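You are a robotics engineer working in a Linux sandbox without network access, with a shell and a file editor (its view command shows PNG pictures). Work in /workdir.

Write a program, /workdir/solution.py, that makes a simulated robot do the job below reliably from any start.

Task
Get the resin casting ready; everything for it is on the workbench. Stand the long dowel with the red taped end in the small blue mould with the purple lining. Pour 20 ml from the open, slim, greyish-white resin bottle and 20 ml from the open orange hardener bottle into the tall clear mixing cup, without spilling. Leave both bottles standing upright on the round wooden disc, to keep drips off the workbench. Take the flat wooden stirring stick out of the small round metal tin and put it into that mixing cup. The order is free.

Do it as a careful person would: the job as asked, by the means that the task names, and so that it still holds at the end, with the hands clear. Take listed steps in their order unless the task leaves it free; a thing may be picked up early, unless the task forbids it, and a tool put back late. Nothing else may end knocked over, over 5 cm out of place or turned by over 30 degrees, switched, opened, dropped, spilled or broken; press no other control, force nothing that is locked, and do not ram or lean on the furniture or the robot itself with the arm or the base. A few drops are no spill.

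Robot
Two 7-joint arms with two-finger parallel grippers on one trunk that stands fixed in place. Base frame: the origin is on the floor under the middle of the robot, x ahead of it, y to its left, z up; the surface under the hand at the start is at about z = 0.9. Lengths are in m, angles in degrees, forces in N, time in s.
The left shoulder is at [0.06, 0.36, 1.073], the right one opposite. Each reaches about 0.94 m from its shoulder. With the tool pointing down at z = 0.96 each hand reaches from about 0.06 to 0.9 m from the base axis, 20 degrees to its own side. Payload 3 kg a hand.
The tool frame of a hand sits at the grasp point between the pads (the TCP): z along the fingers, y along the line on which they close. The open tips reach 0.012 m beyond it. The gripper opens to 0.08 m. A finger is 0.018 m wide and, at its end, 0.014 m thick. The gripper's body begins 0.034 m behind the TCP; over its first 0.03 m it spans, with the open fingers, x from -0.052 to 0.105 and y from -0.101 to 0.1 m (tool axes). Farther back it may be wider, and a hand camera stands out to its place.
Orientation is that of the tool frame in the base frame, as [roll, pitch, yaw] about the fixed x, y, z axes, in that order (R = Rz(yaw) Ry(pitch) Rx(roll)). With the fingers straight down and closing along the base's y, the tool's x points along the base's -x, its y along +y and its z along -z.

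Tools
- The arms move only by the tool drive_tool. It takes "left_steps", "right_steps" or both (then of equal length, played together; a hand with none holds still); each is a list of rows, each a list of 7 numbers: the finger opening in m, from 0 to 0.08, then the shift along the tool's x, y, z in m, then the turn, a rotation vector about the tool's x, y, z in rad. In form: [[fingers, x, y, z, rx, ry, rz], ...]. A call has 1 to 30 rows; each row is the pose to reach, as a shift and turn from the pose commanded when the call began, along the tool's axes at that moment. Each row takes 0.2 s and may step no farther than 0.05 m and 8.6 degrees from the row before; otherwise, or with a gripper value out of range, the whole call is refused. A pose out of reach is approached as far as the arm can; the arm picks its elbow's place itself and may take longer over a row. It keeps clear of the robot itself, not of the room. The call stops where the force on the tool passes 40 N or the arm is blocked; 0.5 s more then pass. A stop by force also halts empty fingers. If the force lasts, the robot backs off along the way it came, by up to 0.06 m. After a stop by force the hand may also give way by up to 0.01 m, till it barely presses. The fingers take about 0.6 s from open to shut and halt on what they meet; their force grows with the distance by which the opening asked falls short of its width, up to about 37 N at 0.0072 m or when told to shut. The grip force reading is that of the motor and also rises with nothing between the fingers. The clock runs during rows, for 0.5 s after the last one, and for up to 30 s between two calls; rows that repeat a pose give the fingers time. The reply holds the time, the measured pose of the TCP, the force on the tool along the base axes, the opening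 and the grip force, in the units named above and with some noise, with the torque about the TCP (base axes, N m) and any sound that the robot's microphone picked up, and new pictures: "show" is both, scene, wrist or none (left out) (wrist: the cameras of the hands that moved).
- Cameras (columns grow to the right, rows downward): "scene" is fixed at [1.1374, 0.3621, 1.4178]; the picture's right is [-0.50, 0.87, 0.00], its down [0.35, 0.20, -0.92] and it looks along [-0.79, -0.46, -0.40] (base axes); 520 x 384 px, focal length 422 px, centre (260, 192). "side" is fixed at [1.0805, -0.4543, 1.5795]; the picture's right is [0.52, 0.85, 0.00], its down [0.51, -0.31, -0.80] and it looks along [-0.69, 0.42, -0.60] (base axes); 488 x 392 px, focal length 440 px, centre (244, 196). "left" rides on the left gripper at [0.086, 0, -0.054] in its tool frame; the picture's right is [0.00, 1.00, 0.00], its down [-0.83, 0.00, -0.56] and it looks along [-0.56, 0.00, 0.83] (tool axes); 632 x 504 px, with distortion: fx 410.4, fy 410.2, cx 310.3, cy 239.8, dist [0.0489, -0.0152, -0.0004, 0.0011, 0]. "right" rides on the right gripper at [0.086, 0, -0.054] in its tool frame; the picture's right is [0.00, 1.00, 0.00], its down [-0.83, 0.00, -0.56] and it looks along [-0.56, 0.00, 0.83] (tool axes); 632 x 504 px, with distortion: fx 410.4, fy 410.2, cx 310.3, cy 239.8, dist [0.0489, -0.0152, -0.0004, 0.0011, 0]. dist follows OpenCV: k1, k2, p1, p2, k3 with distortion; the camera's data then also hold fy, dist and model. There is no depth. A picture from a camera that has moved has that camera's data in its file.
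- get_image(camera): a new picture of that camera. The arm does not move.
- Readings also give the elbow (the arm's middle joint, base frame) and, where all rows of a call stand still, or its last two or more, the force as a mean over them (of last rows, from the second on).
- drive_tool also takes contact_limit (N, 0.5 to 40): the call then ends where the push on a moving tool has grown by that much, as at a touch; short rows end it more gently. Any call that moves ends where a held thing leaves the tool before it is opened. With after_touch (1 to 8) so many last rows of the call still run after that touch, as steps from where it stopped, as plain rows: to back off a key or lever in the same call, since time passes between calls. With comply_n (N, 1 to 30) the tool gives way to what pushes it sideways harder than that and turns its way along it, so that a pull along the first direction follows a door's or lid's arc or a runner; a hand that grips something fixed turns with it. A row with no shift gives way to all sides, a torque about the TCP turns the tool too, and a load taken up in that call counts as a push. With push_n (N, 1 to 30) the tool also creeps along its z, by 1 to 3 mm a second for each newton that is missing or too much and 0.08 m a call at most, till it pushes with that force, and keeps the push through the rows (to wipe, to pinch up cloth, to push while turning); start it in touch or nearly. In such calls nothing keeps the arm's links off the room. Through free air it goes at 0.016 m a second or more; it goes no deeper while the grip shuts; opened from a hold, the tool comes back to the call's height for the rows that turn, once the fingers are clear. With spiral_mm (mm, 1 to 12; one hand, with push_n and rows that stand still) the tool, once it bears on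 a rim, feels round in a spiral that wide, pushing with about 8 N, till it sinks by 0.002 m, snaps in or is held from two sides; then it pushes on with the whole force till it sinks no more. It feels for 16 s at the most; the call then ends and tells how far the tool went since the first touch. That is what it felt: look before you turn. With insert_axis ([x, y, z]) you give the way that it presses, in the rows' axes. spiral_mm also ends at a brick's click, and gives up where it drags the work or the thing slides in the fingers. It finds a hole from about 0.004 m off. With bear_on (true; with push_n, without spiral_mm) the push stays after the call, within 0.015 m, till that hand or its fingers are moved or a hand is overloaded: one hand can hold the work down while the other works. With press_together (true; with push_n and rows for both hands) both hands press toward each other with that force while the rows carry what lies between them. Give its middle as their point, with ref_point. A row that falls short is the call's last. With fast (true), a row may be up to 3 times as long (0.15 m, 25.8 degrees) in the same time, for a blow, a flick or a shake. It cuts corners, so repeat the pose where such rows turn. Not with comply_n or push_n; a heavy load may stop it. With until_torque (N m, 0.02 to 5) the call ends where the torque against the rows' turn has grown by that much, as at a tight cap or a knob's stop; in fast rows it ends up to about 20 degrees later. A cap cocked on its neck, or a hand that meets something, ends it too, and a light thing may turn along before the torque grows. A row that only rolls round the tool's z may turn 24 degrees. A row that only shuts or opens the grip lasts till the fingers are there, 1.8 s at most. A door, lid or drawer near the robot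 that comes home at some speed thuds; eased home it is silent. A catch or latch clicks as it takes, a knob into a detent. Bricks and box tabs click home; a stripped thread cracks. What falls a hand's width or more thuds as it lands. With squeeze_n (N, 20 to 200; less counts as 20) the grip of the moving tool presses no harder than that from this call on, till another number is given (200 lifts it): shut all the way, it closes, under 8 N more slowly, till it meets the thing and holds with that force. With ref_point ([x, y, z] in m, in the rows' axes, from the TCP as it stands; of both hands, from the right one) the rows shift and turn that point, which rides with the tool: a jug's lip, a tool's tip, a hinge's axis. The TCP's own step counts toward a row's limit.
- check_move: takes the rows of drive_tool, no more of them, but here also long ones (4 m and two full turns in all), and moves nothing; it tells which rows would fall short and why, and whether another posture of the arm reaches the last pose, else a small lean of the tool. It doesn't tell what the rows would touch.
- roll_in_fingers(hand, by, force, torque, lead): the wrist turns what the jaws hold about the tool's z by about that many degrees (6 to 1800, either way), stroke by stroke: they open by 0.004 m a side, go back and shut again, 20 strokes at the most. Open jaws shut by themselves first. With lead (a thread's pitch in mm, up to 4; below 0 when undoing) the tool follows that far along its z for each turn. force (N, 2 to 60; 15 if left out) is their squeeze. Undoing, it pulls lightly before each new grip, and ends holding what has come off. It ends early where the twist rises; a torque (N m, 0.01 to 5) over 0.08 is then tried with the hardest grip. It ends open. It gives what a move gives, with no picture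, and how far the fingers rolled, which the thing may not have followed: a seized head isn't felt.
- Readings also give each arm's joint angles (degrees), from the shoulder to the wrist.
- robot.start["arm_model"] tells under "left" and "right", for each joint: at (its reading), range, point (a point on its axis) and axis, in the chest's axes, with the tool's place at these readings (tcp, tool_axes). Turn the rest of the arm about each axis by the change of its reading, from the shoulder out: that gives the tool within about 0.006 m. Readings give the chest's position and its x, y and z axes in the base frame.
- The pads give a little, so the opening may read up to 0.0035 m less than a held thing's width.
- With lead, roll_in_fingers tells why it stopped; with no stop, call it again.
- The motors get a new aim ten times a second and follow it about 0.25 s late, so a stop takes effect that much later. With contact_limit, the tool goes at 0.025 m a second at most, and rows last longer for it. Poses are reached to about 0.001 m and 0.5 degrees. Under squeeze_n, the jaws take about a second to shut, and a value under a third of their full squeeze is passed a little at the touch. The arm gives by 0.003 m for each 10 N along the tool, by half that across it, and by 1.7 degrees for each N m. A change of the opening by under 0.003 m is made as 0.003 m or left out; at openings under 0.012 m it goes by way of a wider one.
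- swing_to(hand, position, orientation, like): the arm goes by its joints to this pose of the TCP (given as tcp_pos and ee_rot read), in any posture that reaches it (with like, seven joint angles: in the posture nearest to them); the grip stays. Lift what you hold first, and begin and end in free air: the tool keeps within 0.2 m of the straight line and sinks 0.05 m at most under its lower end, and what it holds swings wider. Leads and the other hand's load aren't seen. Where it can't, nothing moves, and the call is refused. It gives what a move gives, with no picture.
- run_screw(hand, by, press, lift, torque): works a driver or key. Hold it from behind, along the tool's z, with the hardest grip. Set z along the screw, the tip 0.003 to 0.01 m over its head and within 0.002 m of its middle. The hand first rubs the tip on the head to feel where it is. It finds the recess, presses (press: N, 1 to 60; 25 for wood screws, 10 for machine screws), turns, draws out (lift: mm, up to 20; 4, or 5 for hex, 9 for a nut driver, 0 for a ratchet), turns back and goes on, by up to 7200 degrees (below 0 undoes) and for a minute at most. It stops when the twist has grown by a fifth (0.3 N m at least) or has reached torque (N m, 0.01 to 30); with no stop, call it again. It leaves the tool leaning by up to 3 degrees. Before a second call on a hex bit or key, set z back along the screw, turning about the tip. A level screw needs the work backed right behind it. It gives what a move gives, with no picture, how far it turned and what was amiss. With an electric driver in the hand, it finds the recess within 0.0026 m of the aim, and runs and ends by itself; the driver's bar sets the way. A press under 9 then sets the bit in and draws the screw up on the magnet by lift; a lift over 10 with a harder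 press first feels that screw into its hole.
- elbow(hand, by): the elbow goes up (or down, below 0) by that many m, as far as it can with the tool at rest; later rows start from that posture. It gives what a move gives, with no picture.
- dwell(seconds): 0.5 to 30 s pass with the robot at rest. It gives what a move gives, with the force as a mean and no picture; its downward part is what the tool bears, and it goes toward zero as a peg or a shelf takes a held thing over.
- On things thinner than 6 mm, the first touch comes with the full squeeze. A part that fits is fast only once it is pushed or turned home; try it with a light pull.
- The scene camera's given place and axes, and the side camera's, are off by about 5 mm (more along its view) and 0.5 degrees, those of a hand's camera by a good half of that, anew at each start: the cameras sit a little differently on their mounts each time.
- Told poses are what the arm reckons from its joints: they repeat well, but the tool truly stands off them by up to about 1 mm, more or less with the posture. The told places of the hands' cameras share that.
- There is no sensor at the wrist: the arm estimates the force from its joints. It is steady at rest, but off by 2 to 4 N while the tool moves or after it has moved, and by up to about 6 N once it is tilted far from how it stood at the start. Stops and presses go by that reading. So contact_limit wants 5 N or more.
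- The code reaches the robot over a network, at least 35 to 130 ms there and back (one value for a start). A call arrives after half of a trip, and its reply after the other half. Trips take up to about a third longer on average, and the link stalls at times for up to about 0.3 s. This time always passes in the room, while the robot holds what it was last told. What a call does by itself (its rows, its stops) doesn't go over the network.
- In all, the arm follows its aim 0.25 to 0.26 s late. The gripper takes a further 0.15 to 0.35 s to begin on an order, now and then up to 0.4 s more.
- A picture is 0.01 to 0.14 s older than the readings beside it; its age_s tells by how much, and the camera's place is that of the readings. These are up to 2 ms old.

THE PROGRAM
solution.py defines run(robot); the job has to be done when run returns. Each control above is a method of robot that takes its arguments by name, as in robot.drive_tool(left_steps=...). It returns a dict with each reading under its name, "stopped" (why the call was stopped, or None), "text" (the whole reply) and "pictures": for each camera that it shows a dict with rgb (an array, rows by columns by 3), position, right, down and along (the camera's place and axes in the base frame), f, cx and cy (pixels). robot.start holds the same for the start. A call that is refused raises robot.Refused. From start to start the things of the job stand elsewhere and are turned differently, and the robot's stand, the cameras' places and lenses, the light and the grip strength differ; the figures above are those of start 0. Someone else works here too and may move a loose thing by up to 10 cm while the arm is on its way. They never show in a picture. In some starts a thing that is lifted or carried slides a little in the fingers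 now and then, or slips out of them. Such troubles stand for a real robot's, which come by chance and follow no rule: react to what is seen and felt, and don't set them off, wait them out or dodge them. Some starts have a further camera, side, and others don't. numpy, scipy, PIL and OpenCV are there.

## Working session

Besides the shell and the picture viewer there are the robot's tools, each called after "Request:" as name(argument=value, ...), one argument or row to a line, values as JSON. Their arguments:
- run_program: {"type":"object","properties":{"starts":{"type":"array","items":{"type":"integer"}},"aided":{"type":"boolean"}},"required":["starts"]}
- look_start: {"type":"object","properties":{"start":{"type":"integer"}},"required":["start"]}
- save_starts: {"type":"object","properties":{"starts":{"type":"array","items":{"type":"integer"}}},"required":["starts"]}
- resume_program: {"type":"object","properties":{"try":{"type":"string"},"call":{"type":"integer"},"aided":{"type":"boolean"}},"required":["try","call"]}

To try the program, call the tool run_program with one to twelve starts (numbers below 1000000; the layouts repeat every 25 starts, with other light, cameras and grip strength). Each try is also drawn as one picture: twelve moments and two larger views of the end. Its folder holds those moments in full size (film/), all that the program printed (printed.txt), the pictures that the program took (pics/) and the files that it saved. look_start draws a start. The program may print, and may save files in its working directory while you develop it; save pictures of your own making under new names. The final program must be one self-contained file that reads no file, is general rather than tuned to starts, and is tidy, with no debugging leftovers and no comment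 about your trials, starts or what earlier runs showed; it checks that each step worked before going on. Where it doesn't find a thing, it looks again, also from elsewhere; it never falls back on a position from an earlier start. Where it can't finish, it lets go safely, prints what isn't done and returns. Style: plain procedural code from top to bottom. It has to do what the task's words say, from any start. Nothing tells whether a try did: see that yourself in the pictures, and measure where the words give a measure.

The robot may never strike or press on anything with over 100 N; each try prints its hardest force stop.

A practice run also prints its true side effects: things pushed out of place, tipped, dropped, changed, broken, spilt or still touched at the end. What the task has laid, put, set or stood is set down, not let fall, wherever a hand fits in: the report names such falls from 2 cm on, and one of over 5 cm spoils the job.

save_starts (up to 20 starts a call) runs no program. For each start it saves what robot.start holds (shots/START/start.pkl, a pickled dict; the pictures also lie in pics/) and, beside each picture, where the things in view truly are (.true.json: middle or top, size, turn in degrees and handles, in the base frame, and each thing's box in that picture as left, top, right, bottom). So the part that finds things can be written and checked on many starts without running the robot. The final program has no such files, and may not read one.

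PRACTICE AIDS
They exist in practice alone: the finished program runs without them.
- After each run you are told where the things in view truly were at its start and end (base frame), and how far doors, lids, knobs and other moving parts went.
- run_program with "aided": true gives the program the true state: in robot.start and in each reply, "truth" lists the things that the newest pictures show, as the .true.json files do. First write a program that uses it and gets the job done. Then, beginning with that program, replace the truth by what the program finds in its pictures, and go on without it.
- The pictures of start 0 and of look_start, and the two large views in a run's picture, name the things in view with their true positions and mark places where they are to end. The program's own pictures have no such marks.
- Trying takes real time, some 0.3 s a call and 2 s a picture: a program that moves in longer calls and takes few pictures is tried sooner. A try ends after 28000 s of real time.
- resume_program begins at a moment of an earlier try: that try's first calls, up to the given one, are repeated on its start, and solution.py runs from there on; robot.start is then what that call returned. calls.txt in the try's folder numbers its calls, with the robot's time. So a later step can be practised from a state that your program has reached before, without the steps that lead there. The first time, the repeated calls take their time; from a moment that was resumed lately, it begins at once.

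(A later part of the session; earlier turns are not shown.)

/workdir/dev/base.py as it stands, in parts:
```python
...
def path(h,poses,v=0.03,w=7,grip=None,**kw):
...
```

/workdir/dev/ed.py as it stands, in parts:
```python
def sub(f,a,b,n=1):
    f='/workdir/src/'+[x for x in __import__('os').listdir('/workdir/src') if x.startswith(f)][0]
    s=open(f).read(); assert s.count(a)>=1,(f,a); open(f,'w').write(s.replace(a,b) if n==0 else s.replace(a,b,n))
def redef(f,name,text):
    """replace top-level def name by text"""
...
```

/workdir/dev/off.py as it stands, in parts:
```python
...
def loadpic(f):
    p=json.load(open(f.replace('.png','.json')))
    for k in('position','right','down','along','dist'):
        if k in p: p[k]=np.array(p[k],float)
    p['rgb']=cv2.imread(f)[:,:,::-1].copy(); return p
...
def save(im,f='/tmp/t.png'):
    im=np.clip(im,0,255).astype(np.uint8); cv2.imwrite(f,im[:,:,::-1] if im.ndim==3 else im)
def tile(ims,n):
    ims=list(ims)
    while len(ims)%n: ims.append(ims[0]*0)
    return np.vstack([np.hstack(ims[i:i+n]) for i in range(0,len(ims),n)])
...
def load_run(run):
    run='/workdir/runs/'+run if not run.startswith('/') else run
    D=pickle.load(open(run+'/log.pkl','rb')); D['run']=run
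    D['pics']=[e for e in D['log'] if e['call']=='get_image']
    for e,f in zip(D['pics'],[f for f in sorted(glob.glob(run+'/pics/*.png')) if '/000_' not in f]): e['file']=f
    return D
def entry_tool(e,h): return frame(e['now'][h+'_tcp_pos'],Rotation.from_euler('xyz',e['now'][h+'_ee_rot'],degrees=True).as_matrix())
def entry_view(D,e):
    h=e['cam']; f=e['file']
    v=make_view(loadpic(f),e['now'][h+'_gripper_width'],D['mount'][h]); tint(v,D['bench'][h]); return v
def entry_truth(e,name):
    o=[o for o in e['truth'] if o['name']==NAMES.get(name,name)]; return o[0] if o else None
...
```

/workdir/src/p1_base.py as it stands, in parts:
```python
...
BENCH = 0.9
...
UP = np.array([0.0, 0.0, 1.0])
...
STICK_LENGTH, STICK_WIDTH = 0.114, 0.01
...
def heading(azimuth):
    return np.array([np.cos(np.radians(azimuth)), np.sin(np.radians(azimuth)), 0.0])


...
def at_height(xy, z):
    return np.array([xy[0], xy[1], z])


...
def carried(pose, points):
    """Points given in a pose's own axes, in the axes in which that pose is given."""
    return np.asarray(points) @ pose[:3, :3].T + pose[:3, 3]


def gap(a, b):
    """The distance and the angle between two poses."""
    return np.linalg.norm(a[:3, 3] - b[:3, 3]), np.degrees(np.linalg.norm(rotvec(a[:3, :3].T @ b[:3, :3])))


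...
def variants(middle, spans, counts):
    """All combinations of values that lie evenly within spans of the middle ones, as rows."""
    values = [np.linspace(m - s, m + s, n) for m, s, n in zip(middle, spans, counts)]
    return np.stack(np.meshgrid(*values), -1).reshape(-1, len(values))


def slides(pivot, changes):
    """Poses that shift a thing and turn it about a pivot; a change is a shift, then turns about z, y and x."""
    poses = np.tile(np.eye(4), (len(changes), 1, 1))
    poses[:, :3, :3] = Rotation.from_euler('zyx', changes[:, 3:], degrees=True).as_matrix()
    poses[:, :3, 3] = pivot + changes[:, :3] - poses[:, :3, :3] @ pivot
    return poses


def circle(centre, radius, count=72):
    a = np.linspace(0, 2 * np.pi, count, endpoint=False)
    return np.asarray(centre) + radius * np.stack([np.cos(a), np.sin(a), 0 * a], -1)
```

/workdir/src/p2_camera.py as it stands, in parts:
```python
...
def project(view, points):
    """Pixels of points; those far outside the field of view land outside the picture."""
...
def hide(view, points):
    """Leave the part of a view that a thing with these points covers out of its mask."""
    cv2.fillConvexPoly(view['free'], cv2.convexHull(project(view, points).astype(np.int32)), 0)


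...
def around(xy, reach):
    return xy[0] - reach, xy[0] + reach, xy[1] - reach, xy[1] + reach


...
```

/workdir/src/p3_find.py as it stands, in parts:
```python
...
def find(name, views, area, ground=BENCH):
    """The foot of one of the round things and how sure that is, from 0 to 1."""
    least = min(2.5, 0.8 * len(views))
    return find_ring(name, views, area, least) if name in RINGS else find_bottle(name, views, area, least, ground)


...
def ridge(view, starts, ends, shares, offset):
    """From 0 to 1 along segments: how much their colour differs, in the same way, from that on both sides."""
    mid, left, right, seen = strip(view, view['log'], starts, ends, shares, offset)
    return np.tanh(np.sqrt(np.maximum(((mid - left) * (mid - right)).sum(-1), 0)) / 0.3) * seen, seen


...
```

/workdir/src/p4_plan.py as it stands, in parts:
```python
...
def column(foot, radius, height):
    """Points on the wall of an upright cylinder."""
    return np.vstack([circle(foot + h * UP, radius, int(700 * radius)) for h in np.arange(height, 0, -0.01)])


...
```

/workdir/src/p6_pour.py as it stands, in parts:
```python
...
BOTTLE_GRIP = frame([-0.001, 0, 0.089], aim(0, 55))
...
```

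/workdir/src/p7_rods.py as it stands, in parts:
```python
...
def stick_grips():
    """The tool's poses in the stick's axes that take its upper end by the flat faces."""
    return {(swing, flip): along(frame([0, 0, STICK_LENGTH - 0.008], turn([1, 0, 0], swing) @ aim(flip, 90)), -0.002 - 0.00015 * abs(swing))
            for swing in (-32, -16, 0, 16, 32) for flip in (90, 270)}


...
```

```bash
cd /workdir && cat src/p7* src/p8*
```

```text
# ---------------------------------------------------------------- the stick and the dowel

def leaning(foot, azimuth, lean):
    """A rod's pose: its z runs up the rod, which leans toward azimuth, and its x points out of its upper side."""
    return frame(foot, turn(UP, azimuth) @ turn([0, 1, 0], lean) @ turn(UP, 180))


def rod_pose(foot, way):
    return leaning(foot, bearing(way), np.degrees(np.arccos(unit(way)[2])))


def along(pose, distance):
    return shifted(pose, distance * pose[:3, 2])


def rod_points(pose, start, end):
    return carried(pose, np.arange(start, end, 0.008)[:, None] * UP)


def rod_load(grip, span):
    """Points on a span of a held rod and on the fingers, in the tool's axes."""
    return np.vstack([rod_points(np.linalg.inv(grip), *span), fingers(0.02)])


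def rod_grab_path(job, hand, rod, grip):
    """The way down to a grasp along the fingers, and up from it."""
    grasp = rod @ grip
    near, lifted = along(grasp, -0.06), shifted(grasp, 0.08 * unit(UP + rod[2, 2] * rod[:3, 2]))
    return [hovering(job, hand, near, HOVER), shifted(near, 0.04 * UP), near, grasp, lifted, hovering(job, hand, lifted, HOVER)]


def plan_rod(job, name, rod, span, grips, place_paths, obstacles):
    """The hand, grip, path and posture for taking a rod; grips that also serve to put it in its place come first."""
    paths = {hand: {key: rod_grab_path(job, hand, rod, grip) for key, grip in grips.items()} for hand in HANDS}
    takes = sorted([(merit / (1 + 5 * abs(grips[key][2, 3] - 0.6 * span[1])), (hand, key), joints) for hand in HANDS
                    for merit, key, joints in options(job, hand, paths[hand], obstacles, NOTHING)], key=lambda take: -take[0])
    direct = []
    for merit, (hand, key), joints in takes:
        grip = grips[key]
        places = options(job, hand, place_paths(paths[hand][key][-1], grip), obstacles, rod_load(grip, span), joints)
        direct += [(min(merit, places[0][0]), (hand, key), joints)] if places else []
        if sum(option[0] > 0.7 * merit for option in direct) > 3:
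            break
    #DEV
    note(job, 'takes', len(takes), [(round(float(m), 2), k) for m, k, q in takes[:1]], 'direct', len(direct))
    #END
    (hand, key), joints = best_untried(job, direct or takes, f'take the {name}')
    return hand, grips[key], paths[hand][key], joints


def stick_grips():
    """The tool's poses in the stick's axes that take its upper end by the flat faces."""
    return {(swing, flip): along(frame([0, 0, STICK_LENGTH - 0.008], turn([1, 0, 0], swing) @ aim(flip, 90)), -0.002 - 0.00015 * abs(swing))
            for swing in (-32, -16, 0, 16, 32) for flip in (90, 270)}


def stick_place_paths(start, grip, cup):
    """Ways to lower the stick upright into the middle of the cup."""
    paths = {}
    for spin in range(0, 360, 15):
        down = standing(cup + 0.004 * UP, spin) @ grip
        over, away = shifted(down, (CUP_HEIGHT + 0.03) * UP), along(down, -0.05)
        paths[spin] = [start, over, down, away, shifted(away, 0.05 * UP)]
    return paths


def dowel_grips():
    """The tool's poses in the axes of the lying dowel, with the finger tips just above the bench top."""
    grips = {}
    for spot, tilt, flip in [(spot, tilt, flip) for spot in range(25, 221, 15) for tilt in (-26, -13, 0, 13, 26) for flip in (0, 180)]:
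        axes = turn([0, 1, 0], tilt - 90) @ turn(UP, flip)
        tips = 0.009 * abs(np.sin(np.radians(tilt))) + 0.001 - DOWEL_RADIUS
        grips[spot, tilt, flip] = frame(np.array([tips, 0, spot / 1000]) - 0.012 * axes[:, 2], axes)
    return grips


def dowel_place_paths(start, grip, mould):
    """The taped end goes down into the mould and over to its wall, while the shaft is leant onto the opposite rim."""
    paths = {}
    for azimuth in range(-180, 180, 15):
        poses = [leaning(mould - aside * heading(azimuth) + 0.0205 * UP, azimuth, lean)
                 for aside, lean in np.linspace((0.006, 20), (0.012, 38), 4)]
        over, away = along(poses[0], 0.06) @ grip, along(poses[-1] @ grip, -0.06)
        paths[azimuth] = [start, shifted(over, 0.05 * UP), over, *[pose @ grip for pose in poses], away, shifted(away, 0.12 * UP)]
    return paths


def dowel_lay_paths(start, grip, obstacles):
    """Ways to lay the held dowel down where it has the most room round it."""
    tree = cKDTree(obstacles[:, :2])
    lying = {(x, y, azimuth): leaning([x, y, BENCH + DOWEL_RADIUS] - 0.5 * DOWEL_LENGTH * heading(azimuth), azimuth, 90)
             for x, y, azimuth in variants((0.58, 0.2, 165), (0.15, 0.3, 165), (7, 13, 12))}
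    roomy = sorted(lying, key=lambda key: -tree.query(rod_points(lying[key], 0, DOWEL_LENGTH)[:, :2])[0].min())[:100]
    return {key: [start, raised(lying[key] @ grip, start[2, 3]), lying[key] @ grip] for key in roomy}


def dowel_in_hand(view, tool, grip):
    """The tool's pose in the held dowel's axes as the other hand's view shows it, and how sure that is."""
    hide(view, carried(tool, PALM))
    best = np.zeros(6)
    for spans, counts in (((0.06, 0, 0.009, 0, 30, 0), (41, 1, 7, 1, 61, 1)), ((0.003, 0, 0.002, 0, 1.5, 0), (9, 1, 5, 1, 13, 1))):
        tries = variants(best, spans, counts)
        poses = tool @ slides(np.zeros(3), tries) @ np.linalg.inv(grip)
        score = np.mean(dowel_fit([view], poses[:, :3, 3], poses[:, :3, 3] + DOWEL_LENGTH * poses[:, :3, 2], 0.3), 0)
        k = np.argmax(score - 0.04 * np.linalg.norm(tries[:, ::2] / (0.01, 0.005, 10), axis=1))
        best = tries[k]
    return np.linalg.inv(poses[k]) @ tool, float(score[k])


def dowel_shown(view, dowel):
    """How clearly a close view shows the lying dowel at its supposed place, or just beside that."""
    tips = dowel[:3, 3] + np.linspace(-0.003, 0.003, 7)[:, None] * dowel[:3, 1]
    return float(dowel_fit([view], tips, tips + DOWEL_LENGTH * dowel[:3, 2], 0.15)[1].max())


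def approach_rod(job, hand, path, joints):
    """Bring the open fingers near a rod; returns the view from there."""
    job.opening[hand] = 0.02
    swing_to(job, hand, path[0], joints)
    move(job, hand, *path[1:3])
    return look(job, hand)


def lift_rod(job, hand, name, path):
    grasp, lifted, hover = path[3:]
    move(job, hand, along(grasp, -0.008), pace=0.012)
    move(job, hand, grasp, pace=0.002)
    set_fingers(job, hand, 0)
    #DEV
    note(job, 'gap', finger_gap(job, hand))
    #END
    if not holds(job, hand) or finger_gap(job, hand) > 0.009:
        raise Trouble(f'the fingers did not close on the {name}')
    move(job, hand, lifted, pace=0.012)
    move(job, hand, hover, pace=0.025)


def release_rod(job, hand, name, away, clear):
    if not holds(job, hand):
        raise Trouble(f'the {name} is not in the hand')
    set_fingers(job, hand, 0.02)
    job.released.add(name)
    move(job, hand, away, pace=0.012)
    move(job, hand, clear)


def stick_done(job):
    """The stick was let go on the cup's bottom, and it no longer shows in the tin."""
    #DEV
    note(job, 'stick in tin', round(find_stick(job.views, locate(job, 'tin'))[2], 2), dev_truth(job, 'stick'))
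    #END
    if 'stick' not in job.released or find_stick(job.views, locate(job, 'tin'))[2] > SURE['stick']:
        return False
    job.rods['stick'] = circle(locate(job, 'cup') + (CUP_HEIGHT + 0.012) * UP, CUP_RADIUS)
    return True


def stand_in_cup(job, hand, grip):
    """Carry the held stick over the cup, lower it to the bottom and let it go."""
    for _ in range(3):
        cup = locate(job, 'cup')
        paths = stick_place_paths(tool_pose(job, hand), grip, cup)
        _, over, down, away, clear = paths[choose(job, hand, paths, obstacles_round(job, 'cup'),
                                                  rod_load(grip, (0, STICK_LENGTH)), 'put the stick into the cup')]
        move(job, hand, over, pace=0.025)
        #DEV
        dev_tag(job, 'stick over')
        #END
        seen, score = find('cup', [look(job, hand)], around(cup, 0.03))
        #DEV
        note(job, 'cup', round(score, 2), dev_error(job, 'cup', seen), 'stick', dev_rod(job, 'stick', over @ np.linalg.inv(grip)))
        #END
        if score < SURE['cup']:
            seen, _ = watch(job, other(hand), 'cup', cup)
        if apart(seen, cup) < 0.008:
            move(job, hand, shifted(down, 0.025 * UP), pace=0.012)
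            touch(job, hand, down)
            return release_rod(job, hand, 'stick', away, clear)
        relocate(job, 'cup', seen)
    raise Trouble('the stick could not be lined up with the cup')


def do_stick(job):
    """Take the stick out of the tin and stand it in the cup."""
    tin, cup = locate(job, 'tin'), locate(job, 'cup')
    foot, way, score = find_stick(job.views, tin)
    #DEV
    note(job, 'stick', round(score, 2), dev_rod(job, 'stick', rod_pose(foot, way)))
    #END
    if score < SURE['stick']:
        raise Trouble('the stick is not in the tin')
    hand, grip, path, joints = plan_rod(job, 'stick', rod_pose(foot, way), (0, STICK_LENGTH), stick_grips(),
                                        lambda start, grip: stick_place_paths(start, grip, cup), obstacles_round(job, 'cup'))
    #DEV
    dev_tag(job, 'stick near')
    #END
    seen, score = find('tin', [approach_rod(job, hand, path, joints)], around(tin, 0.03))
    #DEV
    note(job, 'near tin', round(score, 2), ((seen - tin) * 1000).round(1), dev_error(job, 'tin', seen))
    #END
    if score < 0.15 or apart(seen, tin) > 0.006:
        raise Trouble('the tin is no longer where it was')
    try:
        lift_rod(job, hand, 'stick', path)
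        stand_in_cup(job, hand, grip)
    finally:
        if holds(job, hand):
            put_back(job, hand, path[3:])


def dowel_done(job):
    """The dowel was let go in the mould, and it shows standing there."""
    if 'dowel' not in job.released:
        return False
    tip, end, score = find_standing_dowel(job.views, locate(job, 'mould'))
    #DEV
    note(job, 'dowel in mould', round(score, 2), dev_rod(job, 'dowel', rod_pose(tip, end - tip)))
    #END
    if score > SURE['standing dowel']:
        job.rods['dowel'] = np.linspace(tip, end, 30)
    return 'dowel' in job.rods


def stand_in_mould(job, hand, grip):
    """Carry the held dowel over the mould and, once the other hand has seen them lined up, lean it in.

    Returns False, with the dowel still in the hand, where its grip doesn't allow that."""
    for _ in range(6):
        mould, obstacles = locate(job, 'mould'), obstacles_round(job, 'cup', 'mould')
        paths = dowel_place_paths(tool_pose(job, hand), grip, mould)
        found = options(job, hand, paths, obstacles, rod_load(grip, (0.06, DOWEL_LENGTH)), joint_angles(job, hand))
        if not found:
            break
        _, top, over, *inward, away, clear = paths[best_untried(job, found, 'put the dowel into the mould')[0]]
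        move(job, hand, top, over, pace=0.025)
        if not options(job, other(hand), lookouts(other(hand), mould, over[:3, 1]), obstacles, NOTHING):
            move(job, hand, top, pace=0.025)
            continue
        #DEV
        dev_tag(job, 'dowel over'); job.robot.grip = grip.copy()
        #END
        seen, view = watch(job, other(hand), 'mould', mould, over[:3, 1])
        held, score = dowel_in_hand(view, tool_pose(job, hand), grip)
        slid = gap(np.linalg.inv(held), np.linalg.inv(grip))[0]
        #DEV
        note(job, 'in hand', round(score, 2), 'slid', round(slid, 4), 'error', dev_rod(job, 'dowel', over @ np.linalg.inv(grip)), dev_rod(job, 'dowel', over @ np.linalg.inv(held)))
        #END
        if score > SURE['dowel'] and slid < 0.005 and apart(seen, mould) < 0.005:
            move(job, hand, inward[0], pace=0.01)
            move(job, hand, *inward[1:], pace=0.005, swing=1.5)
            release_rod(job, hand, 'dowel', away, clear)
            return True
        move(job, hand, top, pace=0.025)
        if apart(seen, mould) >= 0.005:
            relocate(job, 'mould', seen)
        if score > SURE['dowel']:
            grip[:] = held
    return False


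def do_dowel(job):
    """Stand the dowel in the mould or, if it can't be gripped for that where it lies, lay it in a free place."""
    mould = locate(job, 'mould')
    tip, end, score = find_dowel(job.views)
    if score < SURE['dowel']:
        raise Trouble('the dowel is not to be found')
    dowel, obstacles = rod_pose(tip, end - tip), obstacles_round(job, 'cup', 'mould')
    #DEV
    note(job, 'dowel', round(score, 2), dev_rod(job, 'dowel', dowel))
    #END
    hand, grip, path, joints = plan_rod(job, 'dowel', dowel, (0.06, DOWEL_LENGTH), dowel_grips(),
                                        lambda start, grip: dowel_place_paths(start, grip, mould), obstacles)
    #DEV
    dev_tag(job, 'dowel near')
    #END
    score = dowel_shown(approach_rod(job, hand, path, joints), dowel)
    #DEV
    note(job, 'near dowel', round(score, 2))
    #END
    if score < SURE['dowel']:
        raise Trouble('the dowel is no longer where it was')
    try:
        lift_rod(job, hand, 'dowel', path)
        if not stand_in_mould(job, hand, grip):
            move(job, hand, path[-1], pace=0.025)
            paths = dowel_lay_paths(path[-1], grip, np.vstack([obstacles, circle(mould, 0.12), circle(locate(job, 'disc'), DISC_RADIUS)]))
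            put_back(job, hand, paths[choose(job, hand, paths, obstacles, rod_load(grip, (0, DOWEL_LENGTH)), 'lay the dowel down')][::-1])
            set_fingers(job, hand, 0.02)
    finally:
        if holds(job, hand):
            put_back(job, hand, path[3:])

# ---------------------------------------------------------------- the job

# Each step as (what it is, the check that it is done, the doing).
STEPS = [('pouring 20 ml of resin and standing its bottle on the disc',
          lambda job: bottle_done(job, 'resin'), lambda job: do_bottle(job, 'resin')),
         ('pouring 20 ml of hardener and standing its bottle on the disc',
          lambda job: bottle_done(job, 'hardener'), lambda job: do_bottle(job, 'hardener')),
         ('putting the stirring stick into the mixing cup', stick_done, do_stick),
         ('standing the dowel in the mould', dowel_done, do_dowel)]
TRIES = 6


def is_done(job, check):
    try:
        return check(job)
    except Trouble:
        return False


def work(job):
    """Survey the bench and take up the first step that isn't done, till none is left or none has a try left."""
    tries = Counter()
    while True:
        survey(job)
        job.undone = [step for step in STEPS if not is_done(job, step[1])]
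        due = [step for step in job.undone if tries[step] < TRIES]
        if not due:
            return
        #DEV
        if job.now['clock'] > 1500 or job.setbacks > 5: return
        #END
        step = min(due, key=lambda step: tries[step] // 3)
        tries[step] += 1
        try:
            step[2](job)
        except (Trouble, job.robot.Refused) as trouble:
            print(f'Setback in {step[0]}: {trouble}')
            job.setbacks += 1
        let_go(job)


def run(robot):
    #DEV
    robot = Spy(robot)
    #END
    job = SimpleNamespace(robot=robot, now=robot.start, arm={hand: arm_model(robot.start, hand) for hand in HANDS},
                          opening={hand: 0.08 for hand in HANDS}, mount={}, bench={}, seen={}, tried=Counter(),
                          setbacks=0, goal={}, poured={}, released=set(), undone=STEPS)
    #DEV
    return dev_run(job)
    #END
    try:
        work(job)
    except (Trouble, robot.Refused) as trouble:
        print(f'Stopping: {trouble}')
    for name, amount in job.poured.items():
        print(f'Poured {amount:.1f} ml of {name}.')
    for what, _, _ in job.undone:
        print(f'Not done: {what}.')
```

```bash
cd /workdir && cat dev/off.py dev/hooks.py dev/ed.py dev/log.sh dev/build.sh; ls runs; df -h /workdir | tail -1
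```

```text
import json,glob,pickle,os,sys,time
for f in sorted(glob.glob('/workdir/src/p*.py')): exec(compile(open(f).read(),f,'exec'))
np.set_printoptions(precision=4,suppress=True,linewidth=200)
def loadpic(f):
    p=json.load(open(f.replace('.png','.json')))
    for k in('position','right','down','along','dist'):
        if k in p: p[k]=np.array(p[k],float)
    p['rgb']=cv2.imread(f)[:,:,::-1].copy(); return p
def truth(s):
    T={}
    for f in glob.glob(f'/workdir/shots/{s%25}/pics/*.true.json'):
        for o in json.load(open(f))['things']: T[o['name']]=o
    return T
def start_of(s): return pickle.load(open(f'/workdir/shots/{s%25}/start.pkl','rb'))
def sno(run): return int(run.split('start')[-1])
def save(im,f='/tmp/t.png'):
    im=np.clip(im,0,255).astype(np.uint8); cv2.imwrite(f,im[:,:,::-1] if im.ndim==3 else im)
def tile(ims,n):
    ims=list(ims)
    while len(ims)%n: ims.append(ims[0]*0)
    return np.vstack([np.hstack(ims[i:i+n]) for i in range(0,len(ims),n)])
NAMES={'cup':'mixing cup','disc':'round table top','tin':'stick tin','mould':'silicone mould','resin':'resin bottle','hardener':'hardener bottle'}
OLD=['/workdir/runs/007_start3']+[f'/workdir/runs/008_start{s}' for s in(1,4,5,6,8,9,10,11,13,14)]
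def first_survey(run,hand,n=None):
    n=n or (8 if int(os.path.basename(run)[:3])<12 else 10)
    fs=sorted(f for f in glob.glob(run+f'/pics/*_{hand}.png') if '000_' not in f)[:n]
    V=[make_view(loadpic(f),0.08,np.zeros(6)) for f in fs]
    c='/workdir/dev/cache_'+os.path.basename(run)+hand+'.pkl'
    if os.path.exists(c): M=pickle.load(open(c,'rb'))
    else: M=calibrate(V); pickle.dump(M,open(c,'wb'))
    for v in V: v['eye'],v['axes']=mounted(v,M)
    B=bench_colour(V)
    for v in V: tint(v,B)
    return V,M,B
def load_run(run):
    run='/workdir/runs/'+run if not run.startswith('/') else run
    D=pickle.load(open(run+'/log.pkl','rb')); D['run']=run
    D['pics']=[e for e in D['log'] if e['call']=='get_image']
    for e,f in zip(D['pics'],[f for f in sorted(glob.glob(run+'/pics/*.png')) if '/000_' not in f]): e['file']=f
    return D
def entry_tool(e,h): return frame(e['now'][h+'_tcp_pos'],Rotation.from_euler('xyz',e['now'][h+'_ee_rot'],degrees=True).as_matrix())
def entry_view(D,e):
    h=e['cam']; f=e['file']
    v=make_view(loadpic(f),e['now'][h+'_gripper_width'],D['mount'][h]); tint(v,D['bench'][h]); return v
def entry_truth(e,name):
    o=[o for o in e['truth'] if o['name']==NAMES.get(name,name)]; return o[0] if o else None
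NAMES.update(dowel='taped dowel',stick='stirring stick')
def note(job,*a): pass
def survey_of(run):
    """views of the first survey of a run (cached mounts)"""
    return first_survey(run,'left')[0]+first_survey(run,'right')[0]
ALL=OLD+['/workdir/runs/010_start2','/workdir/runs/010_start7']
def fake_job(s):
    st=start_of(s); job=SimpleNamespace(now=dict(st),arm={h:arm_model(st,h) for h in HANDS},tried=Counter())
    for h in HANDS:
        q=inverse(job.arm[h],frame([0.38,0.55*side(h),1.33],aim(0,90)),np.radians([-15,-35,-15,118,-10,92,-28])); job.now[h+'_joint angles']=np.degrees(q)
    return job
def true_rod(o,L):
    way=np.cos(np.radians(o['tilt']))*heading(o['yaw'])+np.sin(np.radians(o['tilt']))*UP
    return np.array(o['centre'])-0.5*L*way,way
def height_map(C,k=4,extra=()):
    H=np.zeros((160,280))
    ij=lambda p:(min(159,max(0,int(round((p[0]-WORK_AREA[0])/CELL)))),min(279,max(0,int(round((p[1]-WORK_AREA[2])/CELL)))))
    for p in C: H[ij(p)]=max(H[ij(p)],p[2]-BENCH)
    im=cv2.applyColorMap((H/0.17*255).astype(np.uint8),cv2.COLORMAP_TURBO)[:,:,::-1].copy()
    for p in extra: im[ij(p)]=255
    return cv2.resize(im,None,fx=k,fy=k,interpolation=cv2.INTER_NEAREST)
def surveys(D):
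    """list of (entries) of each survey"""
    S=[e for e in D['pics'] if e['tag']=='survey']; n=20 if int(os.path.basename(D['run'])[:3])>=12 else 16
    return [S[i:i+n] for i in range(0,len(S)-n+1,n)]
def truth_in(es,name):
    for e in es:
        o=entry_truth(e,name)
        if o: return o
def crop(v,p,r,size=200):
    c=project(v,np.array([p]))[0]; k=v['K'][0,0]*r/np.linalg.norm(p-v['eye'])
    if not (0<c[0]<632 and 0<c[1]<504): return None
    M=np.array([[size/2/k,0,size/2-c[0]*size/2/k],[0,size/2/k,size/2-c[1]*size/2/k]])
    return cv2.warpAffine(v['rgb'],M,(size,size),flags=cv2.INTER_CUBIC)

import pickle, time, traceback
np.set_printoptions(precision=4, suppress=True, linewidth=200)
NAMES = {'cup': 'mixing cup', 'disc': 'round table top', 'tin': 'stick tin', 'mould': 'silicone mould', 'resin': 'resin bottle',
         'hardener': 'hardener bottle', 'dowel': 'taped dowel', 'stick': 'stirring stick'}
SPY = []
class Spy:
    def __init__(self, robot):
        self.robot = robot; self.start = robot.start; self.Refused = robot.Refused; self.T = {}; self.log = []; self.n = 0; self.now = robot.start; self.tag = ''; self.grip = None
        SPY.append(self); self.f = open('dev.txt', 'w'); self.t0 = time.time()
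        self.take('start', {}, robot.start)
    def take(self, name, kw, r):
        if 'clock' in r and 'left_tcp_pos' in r: self.now = r
        t = r.get('truth') or []
        if isinstance(t, dict): t = t['things']
        for o in t:
            old = self.T.get(o['name'])
            if old and not o['name'].startswith(('paint','measuring','bottle cap')) and 'centre' in o and name == 'get_image' and np.linalg.norm(np.subtract(old['centre'], o['centre'])) > 0.004 and not self.tag.startswith(tuple(k for k in ('resin', 'hardener', 'stick', 'dowel') if NAMES[k] == o['name'] and 'near' not in self.tag)):
                note(None, 'TRUTH', o['name'], old['centre'], '->', o['centre'], 'tilt', o.get('tilt'), 'tag', self.tag)
            self.T[o['name']] = o
        self.log.append(dict(n=self.n, call=name, cam=kw.get('camera'), tag=self.tag, truth=t if name in ('get_image', 'start') else [], grip=self.grip,
                             now={k: v for k, v in self.now.items() if k.startswith(('left', 'right', 'clock'))}, text=r.get('text') if r.get('stopped') else None))
    def __getattr__(self, name):
        def call(**kw):
            self.n += 1
            r = getattr(self.robot, name)(**kw); self.take(name, kw, r)
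            if r.get('stopped') and 'contact_limit' not in kw: note(None, 'STOPPED', r['stopped'][:150])
            for line in (r.get('text') or '').split('\n'):
                if 'leant' in line or 'sound' in line.lower() or 'heard' in line.lower(): note(None, 'SOUND', line[:150])
            return r
        return call
def note(job, *a):
    if SPY: s = SPY[-1]; print('[%d %.0fs]' % (s.n, s.now['clock']), *a, file=s.f, flush=True)
def dev_error(job, name, foot):
    o = job.robot.T.get(NAMES[name])
    return '' if o is None else ((foot - o['centre'])[:2] * 1000).round(1)
def dev_held(job, name, pose):
    o = job.robot.T.get(NAMES[name])
    return '' if o is None else ((carried(np.linalg.inv(pose), o['centre']) - [0, 0, 0.06]) * 1000).round(1)
def dev_rod(job, name, pose):
    o = job.robot.T.get(NAMES[name])
    if o is None: return ''
    c = (carried(np.linalg.inv(pose), o['centre']) - [0, 0, o['size'][0] / 2]) * 1000
    return f"{c.round(1)} elev {np.degrees(np.arcsin(pose[2, 2])):.0f}/{o['tilt']} az {bearing(pose[:3, 2]):.0f}/{o['yaw']}"
def dev_truth(job, name): return {k: v for k, v in job.robot.T.get(NAMES[name], {}).items() if k in ('centre', 'tilt', 'yaw', 'foot_top_z')}
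def dev_tag(job, tag): job.robot.tag = tag
_print = print
def dev_run(job):
    global print
    print = lambda *a, **k: (_print(*a, **k), 'file' in k or note(None, *a))
    try: work(job)
    except Exception: print(traceback.format_exc()[-700:])
    pickle.dump(dict(log=job.robot.log, mount=job.mount, bench=job.bench), open('log.pkl', 'wb'))
    print('clock', job.robot.now['clock'], 'calls', job.robot.n, 'real', round(time.time() - job.robot.t0), {k: round(float(v), 1) for k, v in job.poured.items()}, 'undone', [s[0][:25] for s in job.undone])
def sub(f,a,b,n=1):
    f='/workdir/src/'+[x for x in __import__('os').listdir('/workdir/src') if x.startswith(f)][0]
    s=open(f).read(); assert s.count(a)>=1,(f,a); open(f,'w').write(s.replace(a,b) if n==0 else s.replace(a,b,n))
def redef(f,name,text):
    """replace top-level def name by text"""
    import re
    f='/workdir/src/'+[x for x in __import__('os').listdir('/workdir/src') if x.startswith(f)][0]
    s=open(f).read(); m=re.search(r'^def '+name+r'\(.*?(?=^\S|\Z)',s[s.index('def '+name+'('):].replace('\n','\n',1),re.S|re.M)
    i=s.index('\ndef '+name+'(')+1; j=s.index('\n',i)+1
    m=re.search(r'^\S',s[j:],re.M); k=j+m.start() if m else len(s)
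    text=text.strip('\n')
    open(f,'w').write(s[:i]+(text+('\n\n\n' if m else '\n') if text else '')+s[k:])
#!/bin/bash
# usage: log.sh run [from-call] [n lines]
grep -v -E 'TRUTH (paint|measuring|bottle cap)' /workdir/runs/$1/dev.txt | awk -v f=${2:-0} '{n=substr($1,2)+0} n>=f' | grep -v -E "${SKIP:-^$}" | head -${3:-80} | cut -c1-${W:-170}
#!/bin/bash
# usage: build.sh final | build.sh dev [extra files]
cd /workdir
if [ "$1" = final ]; then cat src/p*.py | sed '/^ *#DEV/,/^ *#END/d' > solution.py
else shift; cat src/p*.py dev/hooks.py "$@" > solution.py; fi
python3 -c "import ast;ast.parse(open('solution.py').read())" && wc -l solution.py
002_start0
003_start0
004_start0
005_start0
006_start0
007_start3
008_start1
008_start10
008_start11
008_start12
008_start13
008_start14
008_start2
008_start4
008_start5
008_start6
008_start8
008_start9
009_start0
009_start1
009_start13
009_start14
009_start7
009_start8
010_start2
010_start3
010_start7
011_start1
011_start10
011_start11
011_start13
011_start14
011_start3
011_start4
011_start5
012_start25
012_start26
012_start27
012_start28
012_start29
012_start30
012_start31
012_start32
012_start33
012_start34
012_start35
012_start36
013_start37
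013_start38
013_start39
013_start50
013_start54
013_start58
013_start59
013_start60
/dev/vda        252G  3.4G   78G   5% /
```

```bash
cd /workdir && cat > /tmp/c1.py <<'E'
exec(open('/workdir/dev/off.py').read())
import itertools
for run in sorted(glob.glob('/workdir/runs/01[23]_start*')):
    D=load_run(run); out=[]
    es=[e for e in D['pics'] if e['tag'].endswith(' level') and e['cam']=='right']
    for e in es[::3]:
        o=entry_truth(e,'cup')
        if not o: continue
        v=entry_view(D,e); cup=at_height(o['centre'],BENCH)
        tool=entry_tool(e,'right'); hide(v,carried(tool@np.linalg.inv(BOTTLE_GRIP),column(-0.003*UP,0.023,0.1)))
        s=find('cup',[v],around(cup,0.03))[1]
        nul=max(find('cup',[v],around(cup+0.065*heading(a),0.03))[1] for a in (0,90,180,270))
        out.append(f'{s:.2f}/{nul:.2f}')
    print(os.path.basename(run),' '.join(out))
E
python3 /tmp/c1.py
```

```text
Traceback (most recent call last):
  File "/tmp/c1.py", line 4, in <module>
    D=load_run(run); out=[]
  File "<string>", line 37, in load_run
FileNotFoundError: [Errno 2] No such file or directory: '/workdir/runs/012_start25/log.pkl'
```

```bash
cd /workdir && cat > /tmp/c2.py <<'E'
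exec(open('/workdir/dev/off.py').read())
ims=[]
for run in sorted(glob.glob('/workdir/runs/01[23]_start*')):
    D=load_run(run)
    es=[e for e in D['pics'] if e['tag']=='stick over']
    if es:
        e=es[0]; im=loadpic(e['file'])['rgb'][100:504,160:470].copy(); cv2.putText(im,os.path.basename(run)[9:]+e['cam'][0],(5,20),0,0.7,(255,255,0),2); ims.append(im)
print(len(ims)); save(tile(ims[-12:],6))
E
python3 /tmp/c2.py
```

```text
Traceback (most recent call last):
  File "/tmp/c2.py", line 4, in <module>
    D=load_run(run)
  File "<string>", line 37, in load_run
FileNotFoundError: [Errno 2] No such file or directory: '/workdir/runs/012_start25/log.pkl'
```

```bash
cd /workdir && sed -i "s#for run in sorted(glob.glob('/workdir/runs/01\[23\]_start\*')):#for run in [os.path.dirname(f) for f in sorted(glob.glob('/workdir/runs/01[23]_start*/log.pkl'))]:#" /tmp/c1.py /tmp/c2.py && python3 /tmp/c1.py; python3 /tmp/c2.py
```

```text
012_start26 0.84/0.20 0.84/0.20 0.86/0.23
012_start27 1.09/0.22 1.04/0.32 1.00/0.27
012_start28 1.12/0.23 1.06/0.22 1.08/0.25 1.11/0.26
012_start30 0.83/0.27 0.80/0.31 0.81/0.23 0.80/0.22
012_start31 0.87/0.23 0.82/0.28 0.85/0.24
012_start32 0.97/0.25 0.98/0.28 1.01/0.31
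012_start36 1.24/0.24 1.21/0.25 1.26/0.20
013_start37 1.10/0.27 1.09/0.23 1.10/0.29
013_start38 1.16/0.31 1.13/0.28 1.11/0.24
013_start39 0.82/0.24 0.81/0.25 0.78/0.30
013_start50 0.96/0.23 1.10/0.21 1.18/0.22
013_start54 0.83/0.21 0.83/0.24 0.98/0.32
013_start58 0.76/0.21 0.84/0.22 0.78/0.22
013_start59 0.87/0.26 0.85/0.24 0.89/0.26
013_start60 0.51/0.28 0.71/0.24 0.51/0.28 0.61/0.23
15
```

View /tmp/t.png

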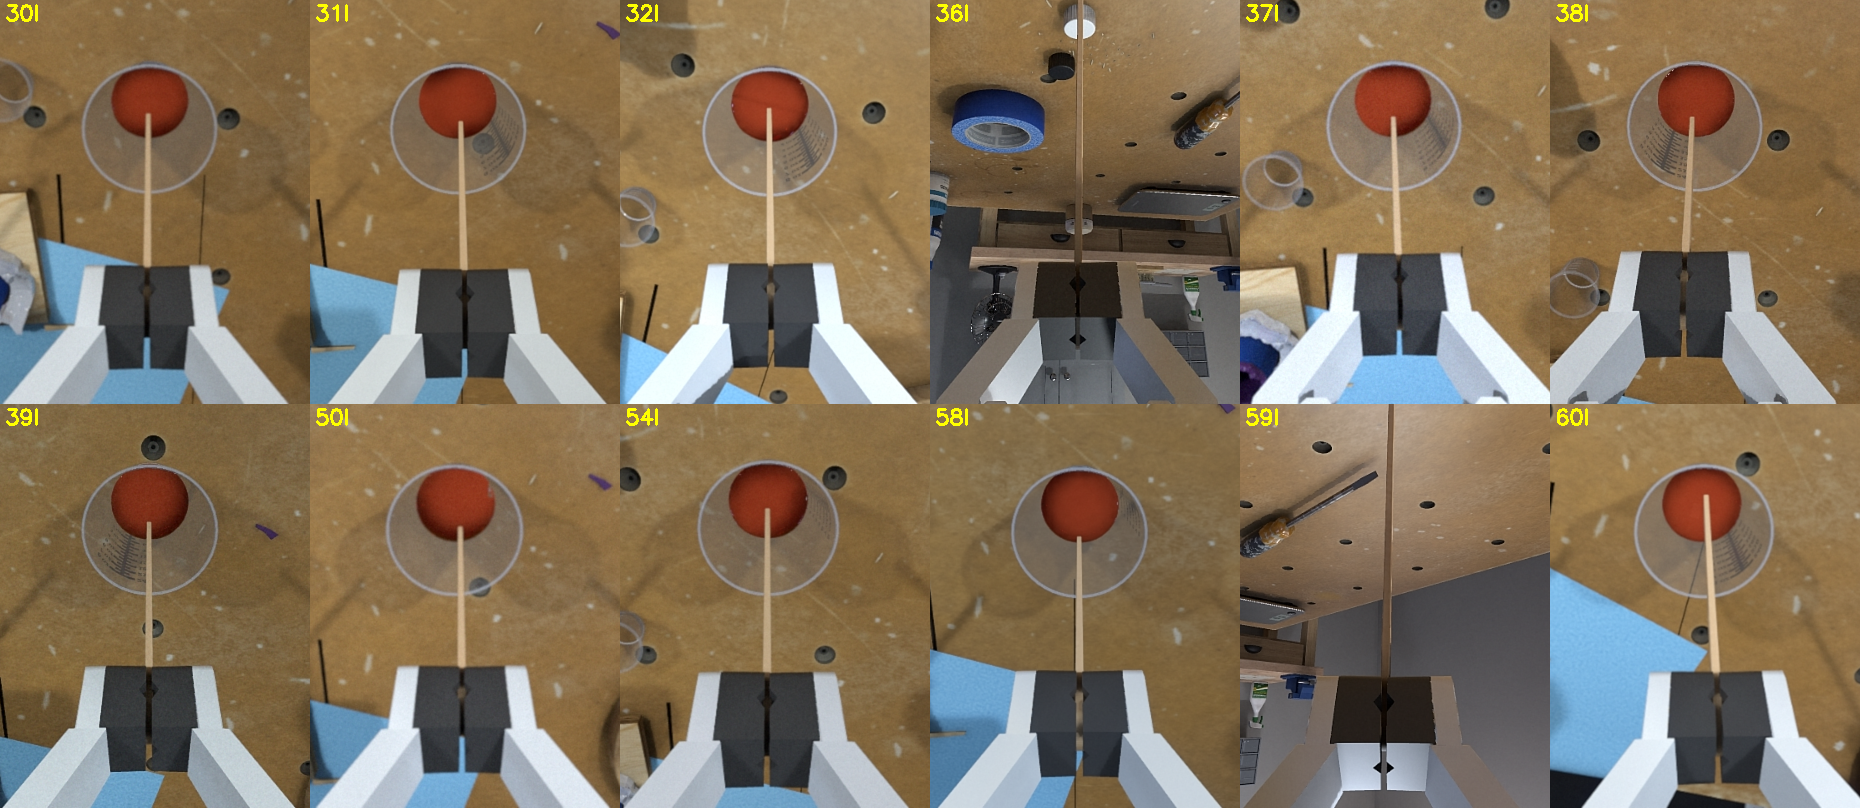

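```bash
cd /workdir && cat > /tmp/e.py <<'E'
exec(open('/workdir/dev/ed.py').read())
sub('p7','def dowel_in_hand(','''def stick_in_hand(view, tool, grip):
    """The tool's pose in the held stick's axes, by where the hand's camera sees the stick end, and how sure that is."""
    tries = variants(np.zeros(6), (0, 0, 0, 0, 40, 2), (1, 1, 1, 1, 81, 11))
    poses = tool @ slides(np.zeros(3), tries) @ np.linalg.inv(grip)
    feet, tops = poses[:, :3, 3], poses[:, :3, 3] + STICK_LENGTH * poses[:, :3, 2]
    wood, beyond = (ridge(view, feet, tops, sign * np.linspace(0.01, 0.3, 20), 0.003)[0].mean(-1) for sign in (1, -1))
    k = np.argmax(wood - beyond)
    return np.linalg.inv(poses[k]) @ tool, float(wood[k] - beyond[k])


def dowel_in_hand(''')
E
python3 /tmp/e.py; cat > /tmp/c3.py <<'E'
exec(open('/workdir/dev/off.py').read())
for run in [os.path.dirname(f) for f in sorted(glob.glob('/workdir/runs/01[23]_start*/log.pkl'))]:
    D=load_run(run)
    es=[e for e in D['pics'] if e['tag']=='stick over']
    if not es: continue
    e=es[0]; h=e['cam']; tool=entry_tool(e,h); o=entry_truth(e,'stick')
    if not o: print(run,'no truth'); continue
    G=stick_grips(); k=max(G,key=lambda k:(tool@np.linalg.inv(G[k]))[2,2]); grip=G[k]
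    v=entry_view(D,e); held,score=stick_in_hand(v,tool,grip)
    err=lambda g:((carried(np.linalg.inv(tool@np.linalg.inv(g)),o['centre'])-[0,0,STICK_LENGTH/2])*1000).round(1)
    print(os.path.basename(run),k,round(score,2),err(grip),err(held),round(gap(held,grip)[1],1),o['tilt'])
E
python3 /tmp/c3.py
```

```text
012_start26 (-16, 90) 0.96 [-0.2 -9.5  1.8] [-0.2  1.4  0.7] 12.0 90
012_start27 (-16, 90) 0.91 [ 1.  -6.4 -0.8] [ 1.   3.1 -1.3] 10.0 90
012_start28 (-32, 270) 0.94 [ 0.8 -8.9 -1.7] [ 2.4 30.3  3.6] 40.0 89
012_start30 (-16, 90) 0.94 [ 0.5 -8.   0.3] [ 0.8  2.3 -0.5] 11.0 90
012_start31 (-16, 90) 0.91 [-0.6 -6.2  0.7] [  0.8 -21.2   5.2] 17.1 90
012_start32 (-16, 90) 0.97 [  0.9 -10.6  -0.1] [ 1.3  1.7 -1.4] 13.0 90
012_start36 (-32, 270) 0.7 [ 0.8 -8.  -2. ] [-0.4 -4.  -2.6] 4.2 90
013_start37 (-16, 90) 0.88 [-0.  -6.   0.6] [-0.8  2.3  0.1] 9.0 90
013_start38 (-16, 90) 0.89 [-0.  -6.   2.1] [-0.8  1.2  1.6] 8.0 90
013_start39 (-16, 90) 0.93 [-0.  -6.   0.2] [-0.   2.4 -0.3] 9.0 90
013_start50 (-16, 90) 0.9 [ 0.2 -5.8 -1.7] [  1.7 -18.9   1.7] 14.1 90
013_start54 (-16, 90) 0.89 [ 0.4 -8.2  0.4] [ 0.7  3.  -0.4] 12.0 90
013_start58 (-16, 90) 0.92 [ 0.6 -4.7  2.2] [0.6 0.6 1.9] 6.0 90
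013_start59 (-32, 270) 0.93 [ 0.7 -9.9 -0.2] [-0.4 -2.1 -1.5] 8.1 89
013_start60 (-16, 90) 0.98 [ -0.3 -12.6   2.7] [0.4 1.8 0.9] 16.0 90
```

```bash
cd /workdir && cat > /tmp/c4.py <<'E'
exec(open('/workdir/dev/off.py').read())
ims=[]
for run in ['012_start28','012_start31','013_start50','012_start36']:
    D=load_run(run)
    e=[e for e in D['pics'] if e['tag']=='stick over'][0]; h=e['cam']; tool=entry_tool(e,h); o=entry_truth(e,'stick')
    G=stick_grips(); k=max(G,key=lambda k:(tool@np.linalg.inv(G[k]))[2,2]); grip=G[k]
    v=entry_view(D,e); held,score=stick_in_hand(v,tool,grip)
    im=v['rgb'].copy()
    for g,c in((grip,(0,255,0)),(held,(0,0,255))):
        p=project(v,(tool@np.linalg.inv(g))[None,:3,3])[0]; cv2.circle(im,tuple(p.astype(int).tolist()),6,c,1)
    ims.append(im[:,160:470])
    tries = variants(np.zeros(6), (0, 0, 0, 0, 40, 2), (1, 1, 1, 1, 81, 11))
    poses = tool @ slides(np.zeros(3), tries) @ np.linalg.inv(grip)
    feet, tops = poses[:, :3, 3], poses[:, :3, 3] + STICK_LENGTH * poses[:, :3, 2]
    wood, beyond = (ridge(v, feet, tops, sign * np.linspace(0.01, 0.3, 20), 0.003)[0].mean(-1) for sign in (1, -1))
    for a in range(-40,41,5):
        m=np.isclose(tries[:,4],a); k=np.argmax((wood-beyond)[m]); print(f'{a}:{wood[m][k]:.2f}/{beyond[m][k]:.2f}/{tries[m][k,5]:.1f}',end=' ')
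    print()
save(tile(ims,4))
E
python3 /tmp/c4.py
```

```text
-40:0.94/0.00/1.6 -35:0.72/0.32/1.6 -30:0.99/0.31/1.2 -25:0.83/0.16/1.2 -20:0.58/0.25/1.2 -15:0.79/0.37/0.8 -10:0.86/0.18/0.8 -5:0.90/0.18/0.0 0:0.65/0.21/0.0 5:0.45/0.22/-0.4 10:0.56/0.14/0.8 15:0.49/0.00/0.8 20:0.38/0.00/1.2 25:0.28/0.00/0.8 30:0.31/0.00/1.6 35:0.26/0.00/2.0 40:0.20/0.00/2.0 
-40:0.00/0.00/-2.0 -35:0.00/0.00/-2.0 -30:0.00/0.00/-2.0 -25:0.00/0.00/-2.0 -20:0.63/0.33/-1.6 -15:0.73/0.00/-1.6 -10:0.69/0.00/0.4 -5:0.69/0.00/-1.2 0:0.95/0.68/-0.8 5:0.93/0.25/-0.8 10:0.86/0.04/0.4 15:0.46/0.03/-0.4 20:0.15/0.05/-0.8 25:0.11/0.04/0.8 30:0.11/0.05/0.8 35:0.17/0.07/0.0 40:0.12/0.05/-0.8 
-40:0.00/0.00/-2.0 -35:0.00/0.00/-2.0 -30:0.00/0.00/-2.0 -25:0.00/0.00/-2.0 -20:0.73/0.32/-1.6 -15:0.93/0.08/-1.6 -10:0.72/0.00/-1.6 -5:0.91/0.40/-1.2 0:0.91/0.21/-1.2 5:0.94/0.24/-1.2 10:0.84/0.10/-0.8 15:0.43/0.09/-0.4 20:0.17/0.04/0.0 25:0.14/0.03/2.0 30:0.09/0.05/2.0 35:0.11/0.05/2.0 40:0.13/0.06/1.2 
-40:0.97/0.49/-1.2 -35:0.95/0.62/-1.2 -30:0.72/0.20/0.0 -25:0.56/0.09/0.0 -20:0.86/0.53/-1.2 -15:0.82/0.69/-0.4 -10:0.79/0.33/-0.4 -5:0.83/0.18/-1.2 0:0.70/0.17/-1.2 5:0.59/0.11/-1.6 10:0.45/0.08/-1.2 15:0.36/0.01/-1.6 20:0.26/0.00/-1.6 25:0.19/0.00/-1.2 30:0.13/0.00/0.0 35:0.12/0.00/-0.8 40:0.08/0.00/-2.0 
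```

View /tmp/t.png

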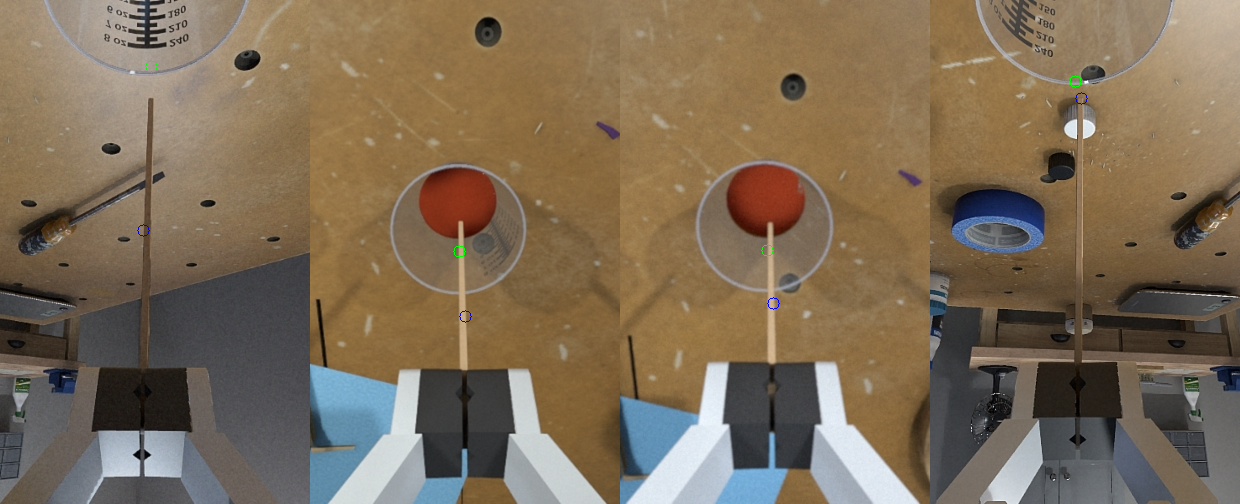

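```bash
cd /workdir && cat > /tmp/e.py <<'E'
exec(open('/workdir/dev/ed.py').read())
redef('p7','stick_in_hand','''
def stick_in_hand(view, tool, grip):
    """The tool's pose in the held stick's axes, by where the hand's camera sees the stick end, and how sure that is."""
    poses = tool @ slides(np.zeros(3), variants(np.zeros(6), (0, 0, 0, 0, 30, 2), (1, 1, 1, 1, 61, 11))) @ np.linalg.inv(grip)
    feet, tops = poses[:, :3, 3], poses[:, :3, 3] + STICK_LENGTH * poses[:, :3, 2]
    wood, beyond = (ridge(view, feet, tops, sign * np.linspace(0.02, 0.25, 20), 0.003)[0].mean(-1).reshape(61, 11).max(1)
                    for sign in (1, -1))
    k = np.argmax(wood - beyond)
    return np.linalg.inv(poses[11 * k + 5]) @ tool, float(wood[k] - beyond[k])
''')
E
python3 /tmp/e.py; python3 /tmp/c3.py
```

```text
012_start26 (-16, 90) 0.93 [-0.2 -9.5  1.8] [-0.2  1.4  0.7] 12.0 90
012_start27 (-16, 90) 0.79 [ 1.  -6.4 -0.8] [ 1.   2.1 -1.3] 9.0 90
012_start28 (-32, 270) 0.89 [ 0.8 -8.9 -1.7] [ 0.8 -0.9 -2.9] 8.0 89
012_start30 (-16, 90) 0.86 [ 0.5 -8.   0.3] [ 0.5  2.3 -0.5] 11.0 90
012_start31 (-16, 90) 0.89 [-0.6 -6.2  0.7] [-0.6  2.1  0.2] 9.0 90
012_start32 (-16, 90) 0.89 [  0.9 -10.6  -0.1] [ 0.9  1.7 -1.4] 13.0 90
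012_start36 (-32, 270) 0.55 [ 0.8 -8.  -2. ] [ 0.8 -5.  -2.5] 3.0 90
013_start37 (-16, 90) 0.84 [-0.  -6.   0.6] [-0.   2.3  0.1] 9.0 90
013_start38 (-16, 90) 0.86 [-0.  -6.   2.1] [-0.   1.2  1.6] 8.0 90
013_start39 (-16, 90) 0.74 [-0.  -6.   0.2] [-0.   2.4 -0.3] 9.0 90
013_start50 (-16, 90) 0.86 [ 0.2 -5.8 -1.7] [ 0.2  1.9 -2.1] 8.0 90
013_start54 (-16, 90) 0.86 [ 0.4 -8.2  0.4] [ 0.4  3.  -0.4] 12.0 90
013_start58 (-16, 90) 0.92 [ 0.6 -4.7  2.2] [0.6 0.6 1.9] 6.0 90
013_start59 (-32, 270) 0.88 [ 0.7 -9.9 -0.2] [ 0.7 -3.1 -1.4] 7.0 89
013_start60 (-16, 90) 0.82 [ -0.3 -12.6   2.7] [-0.3  1.8  0.9] 16.0 90
```

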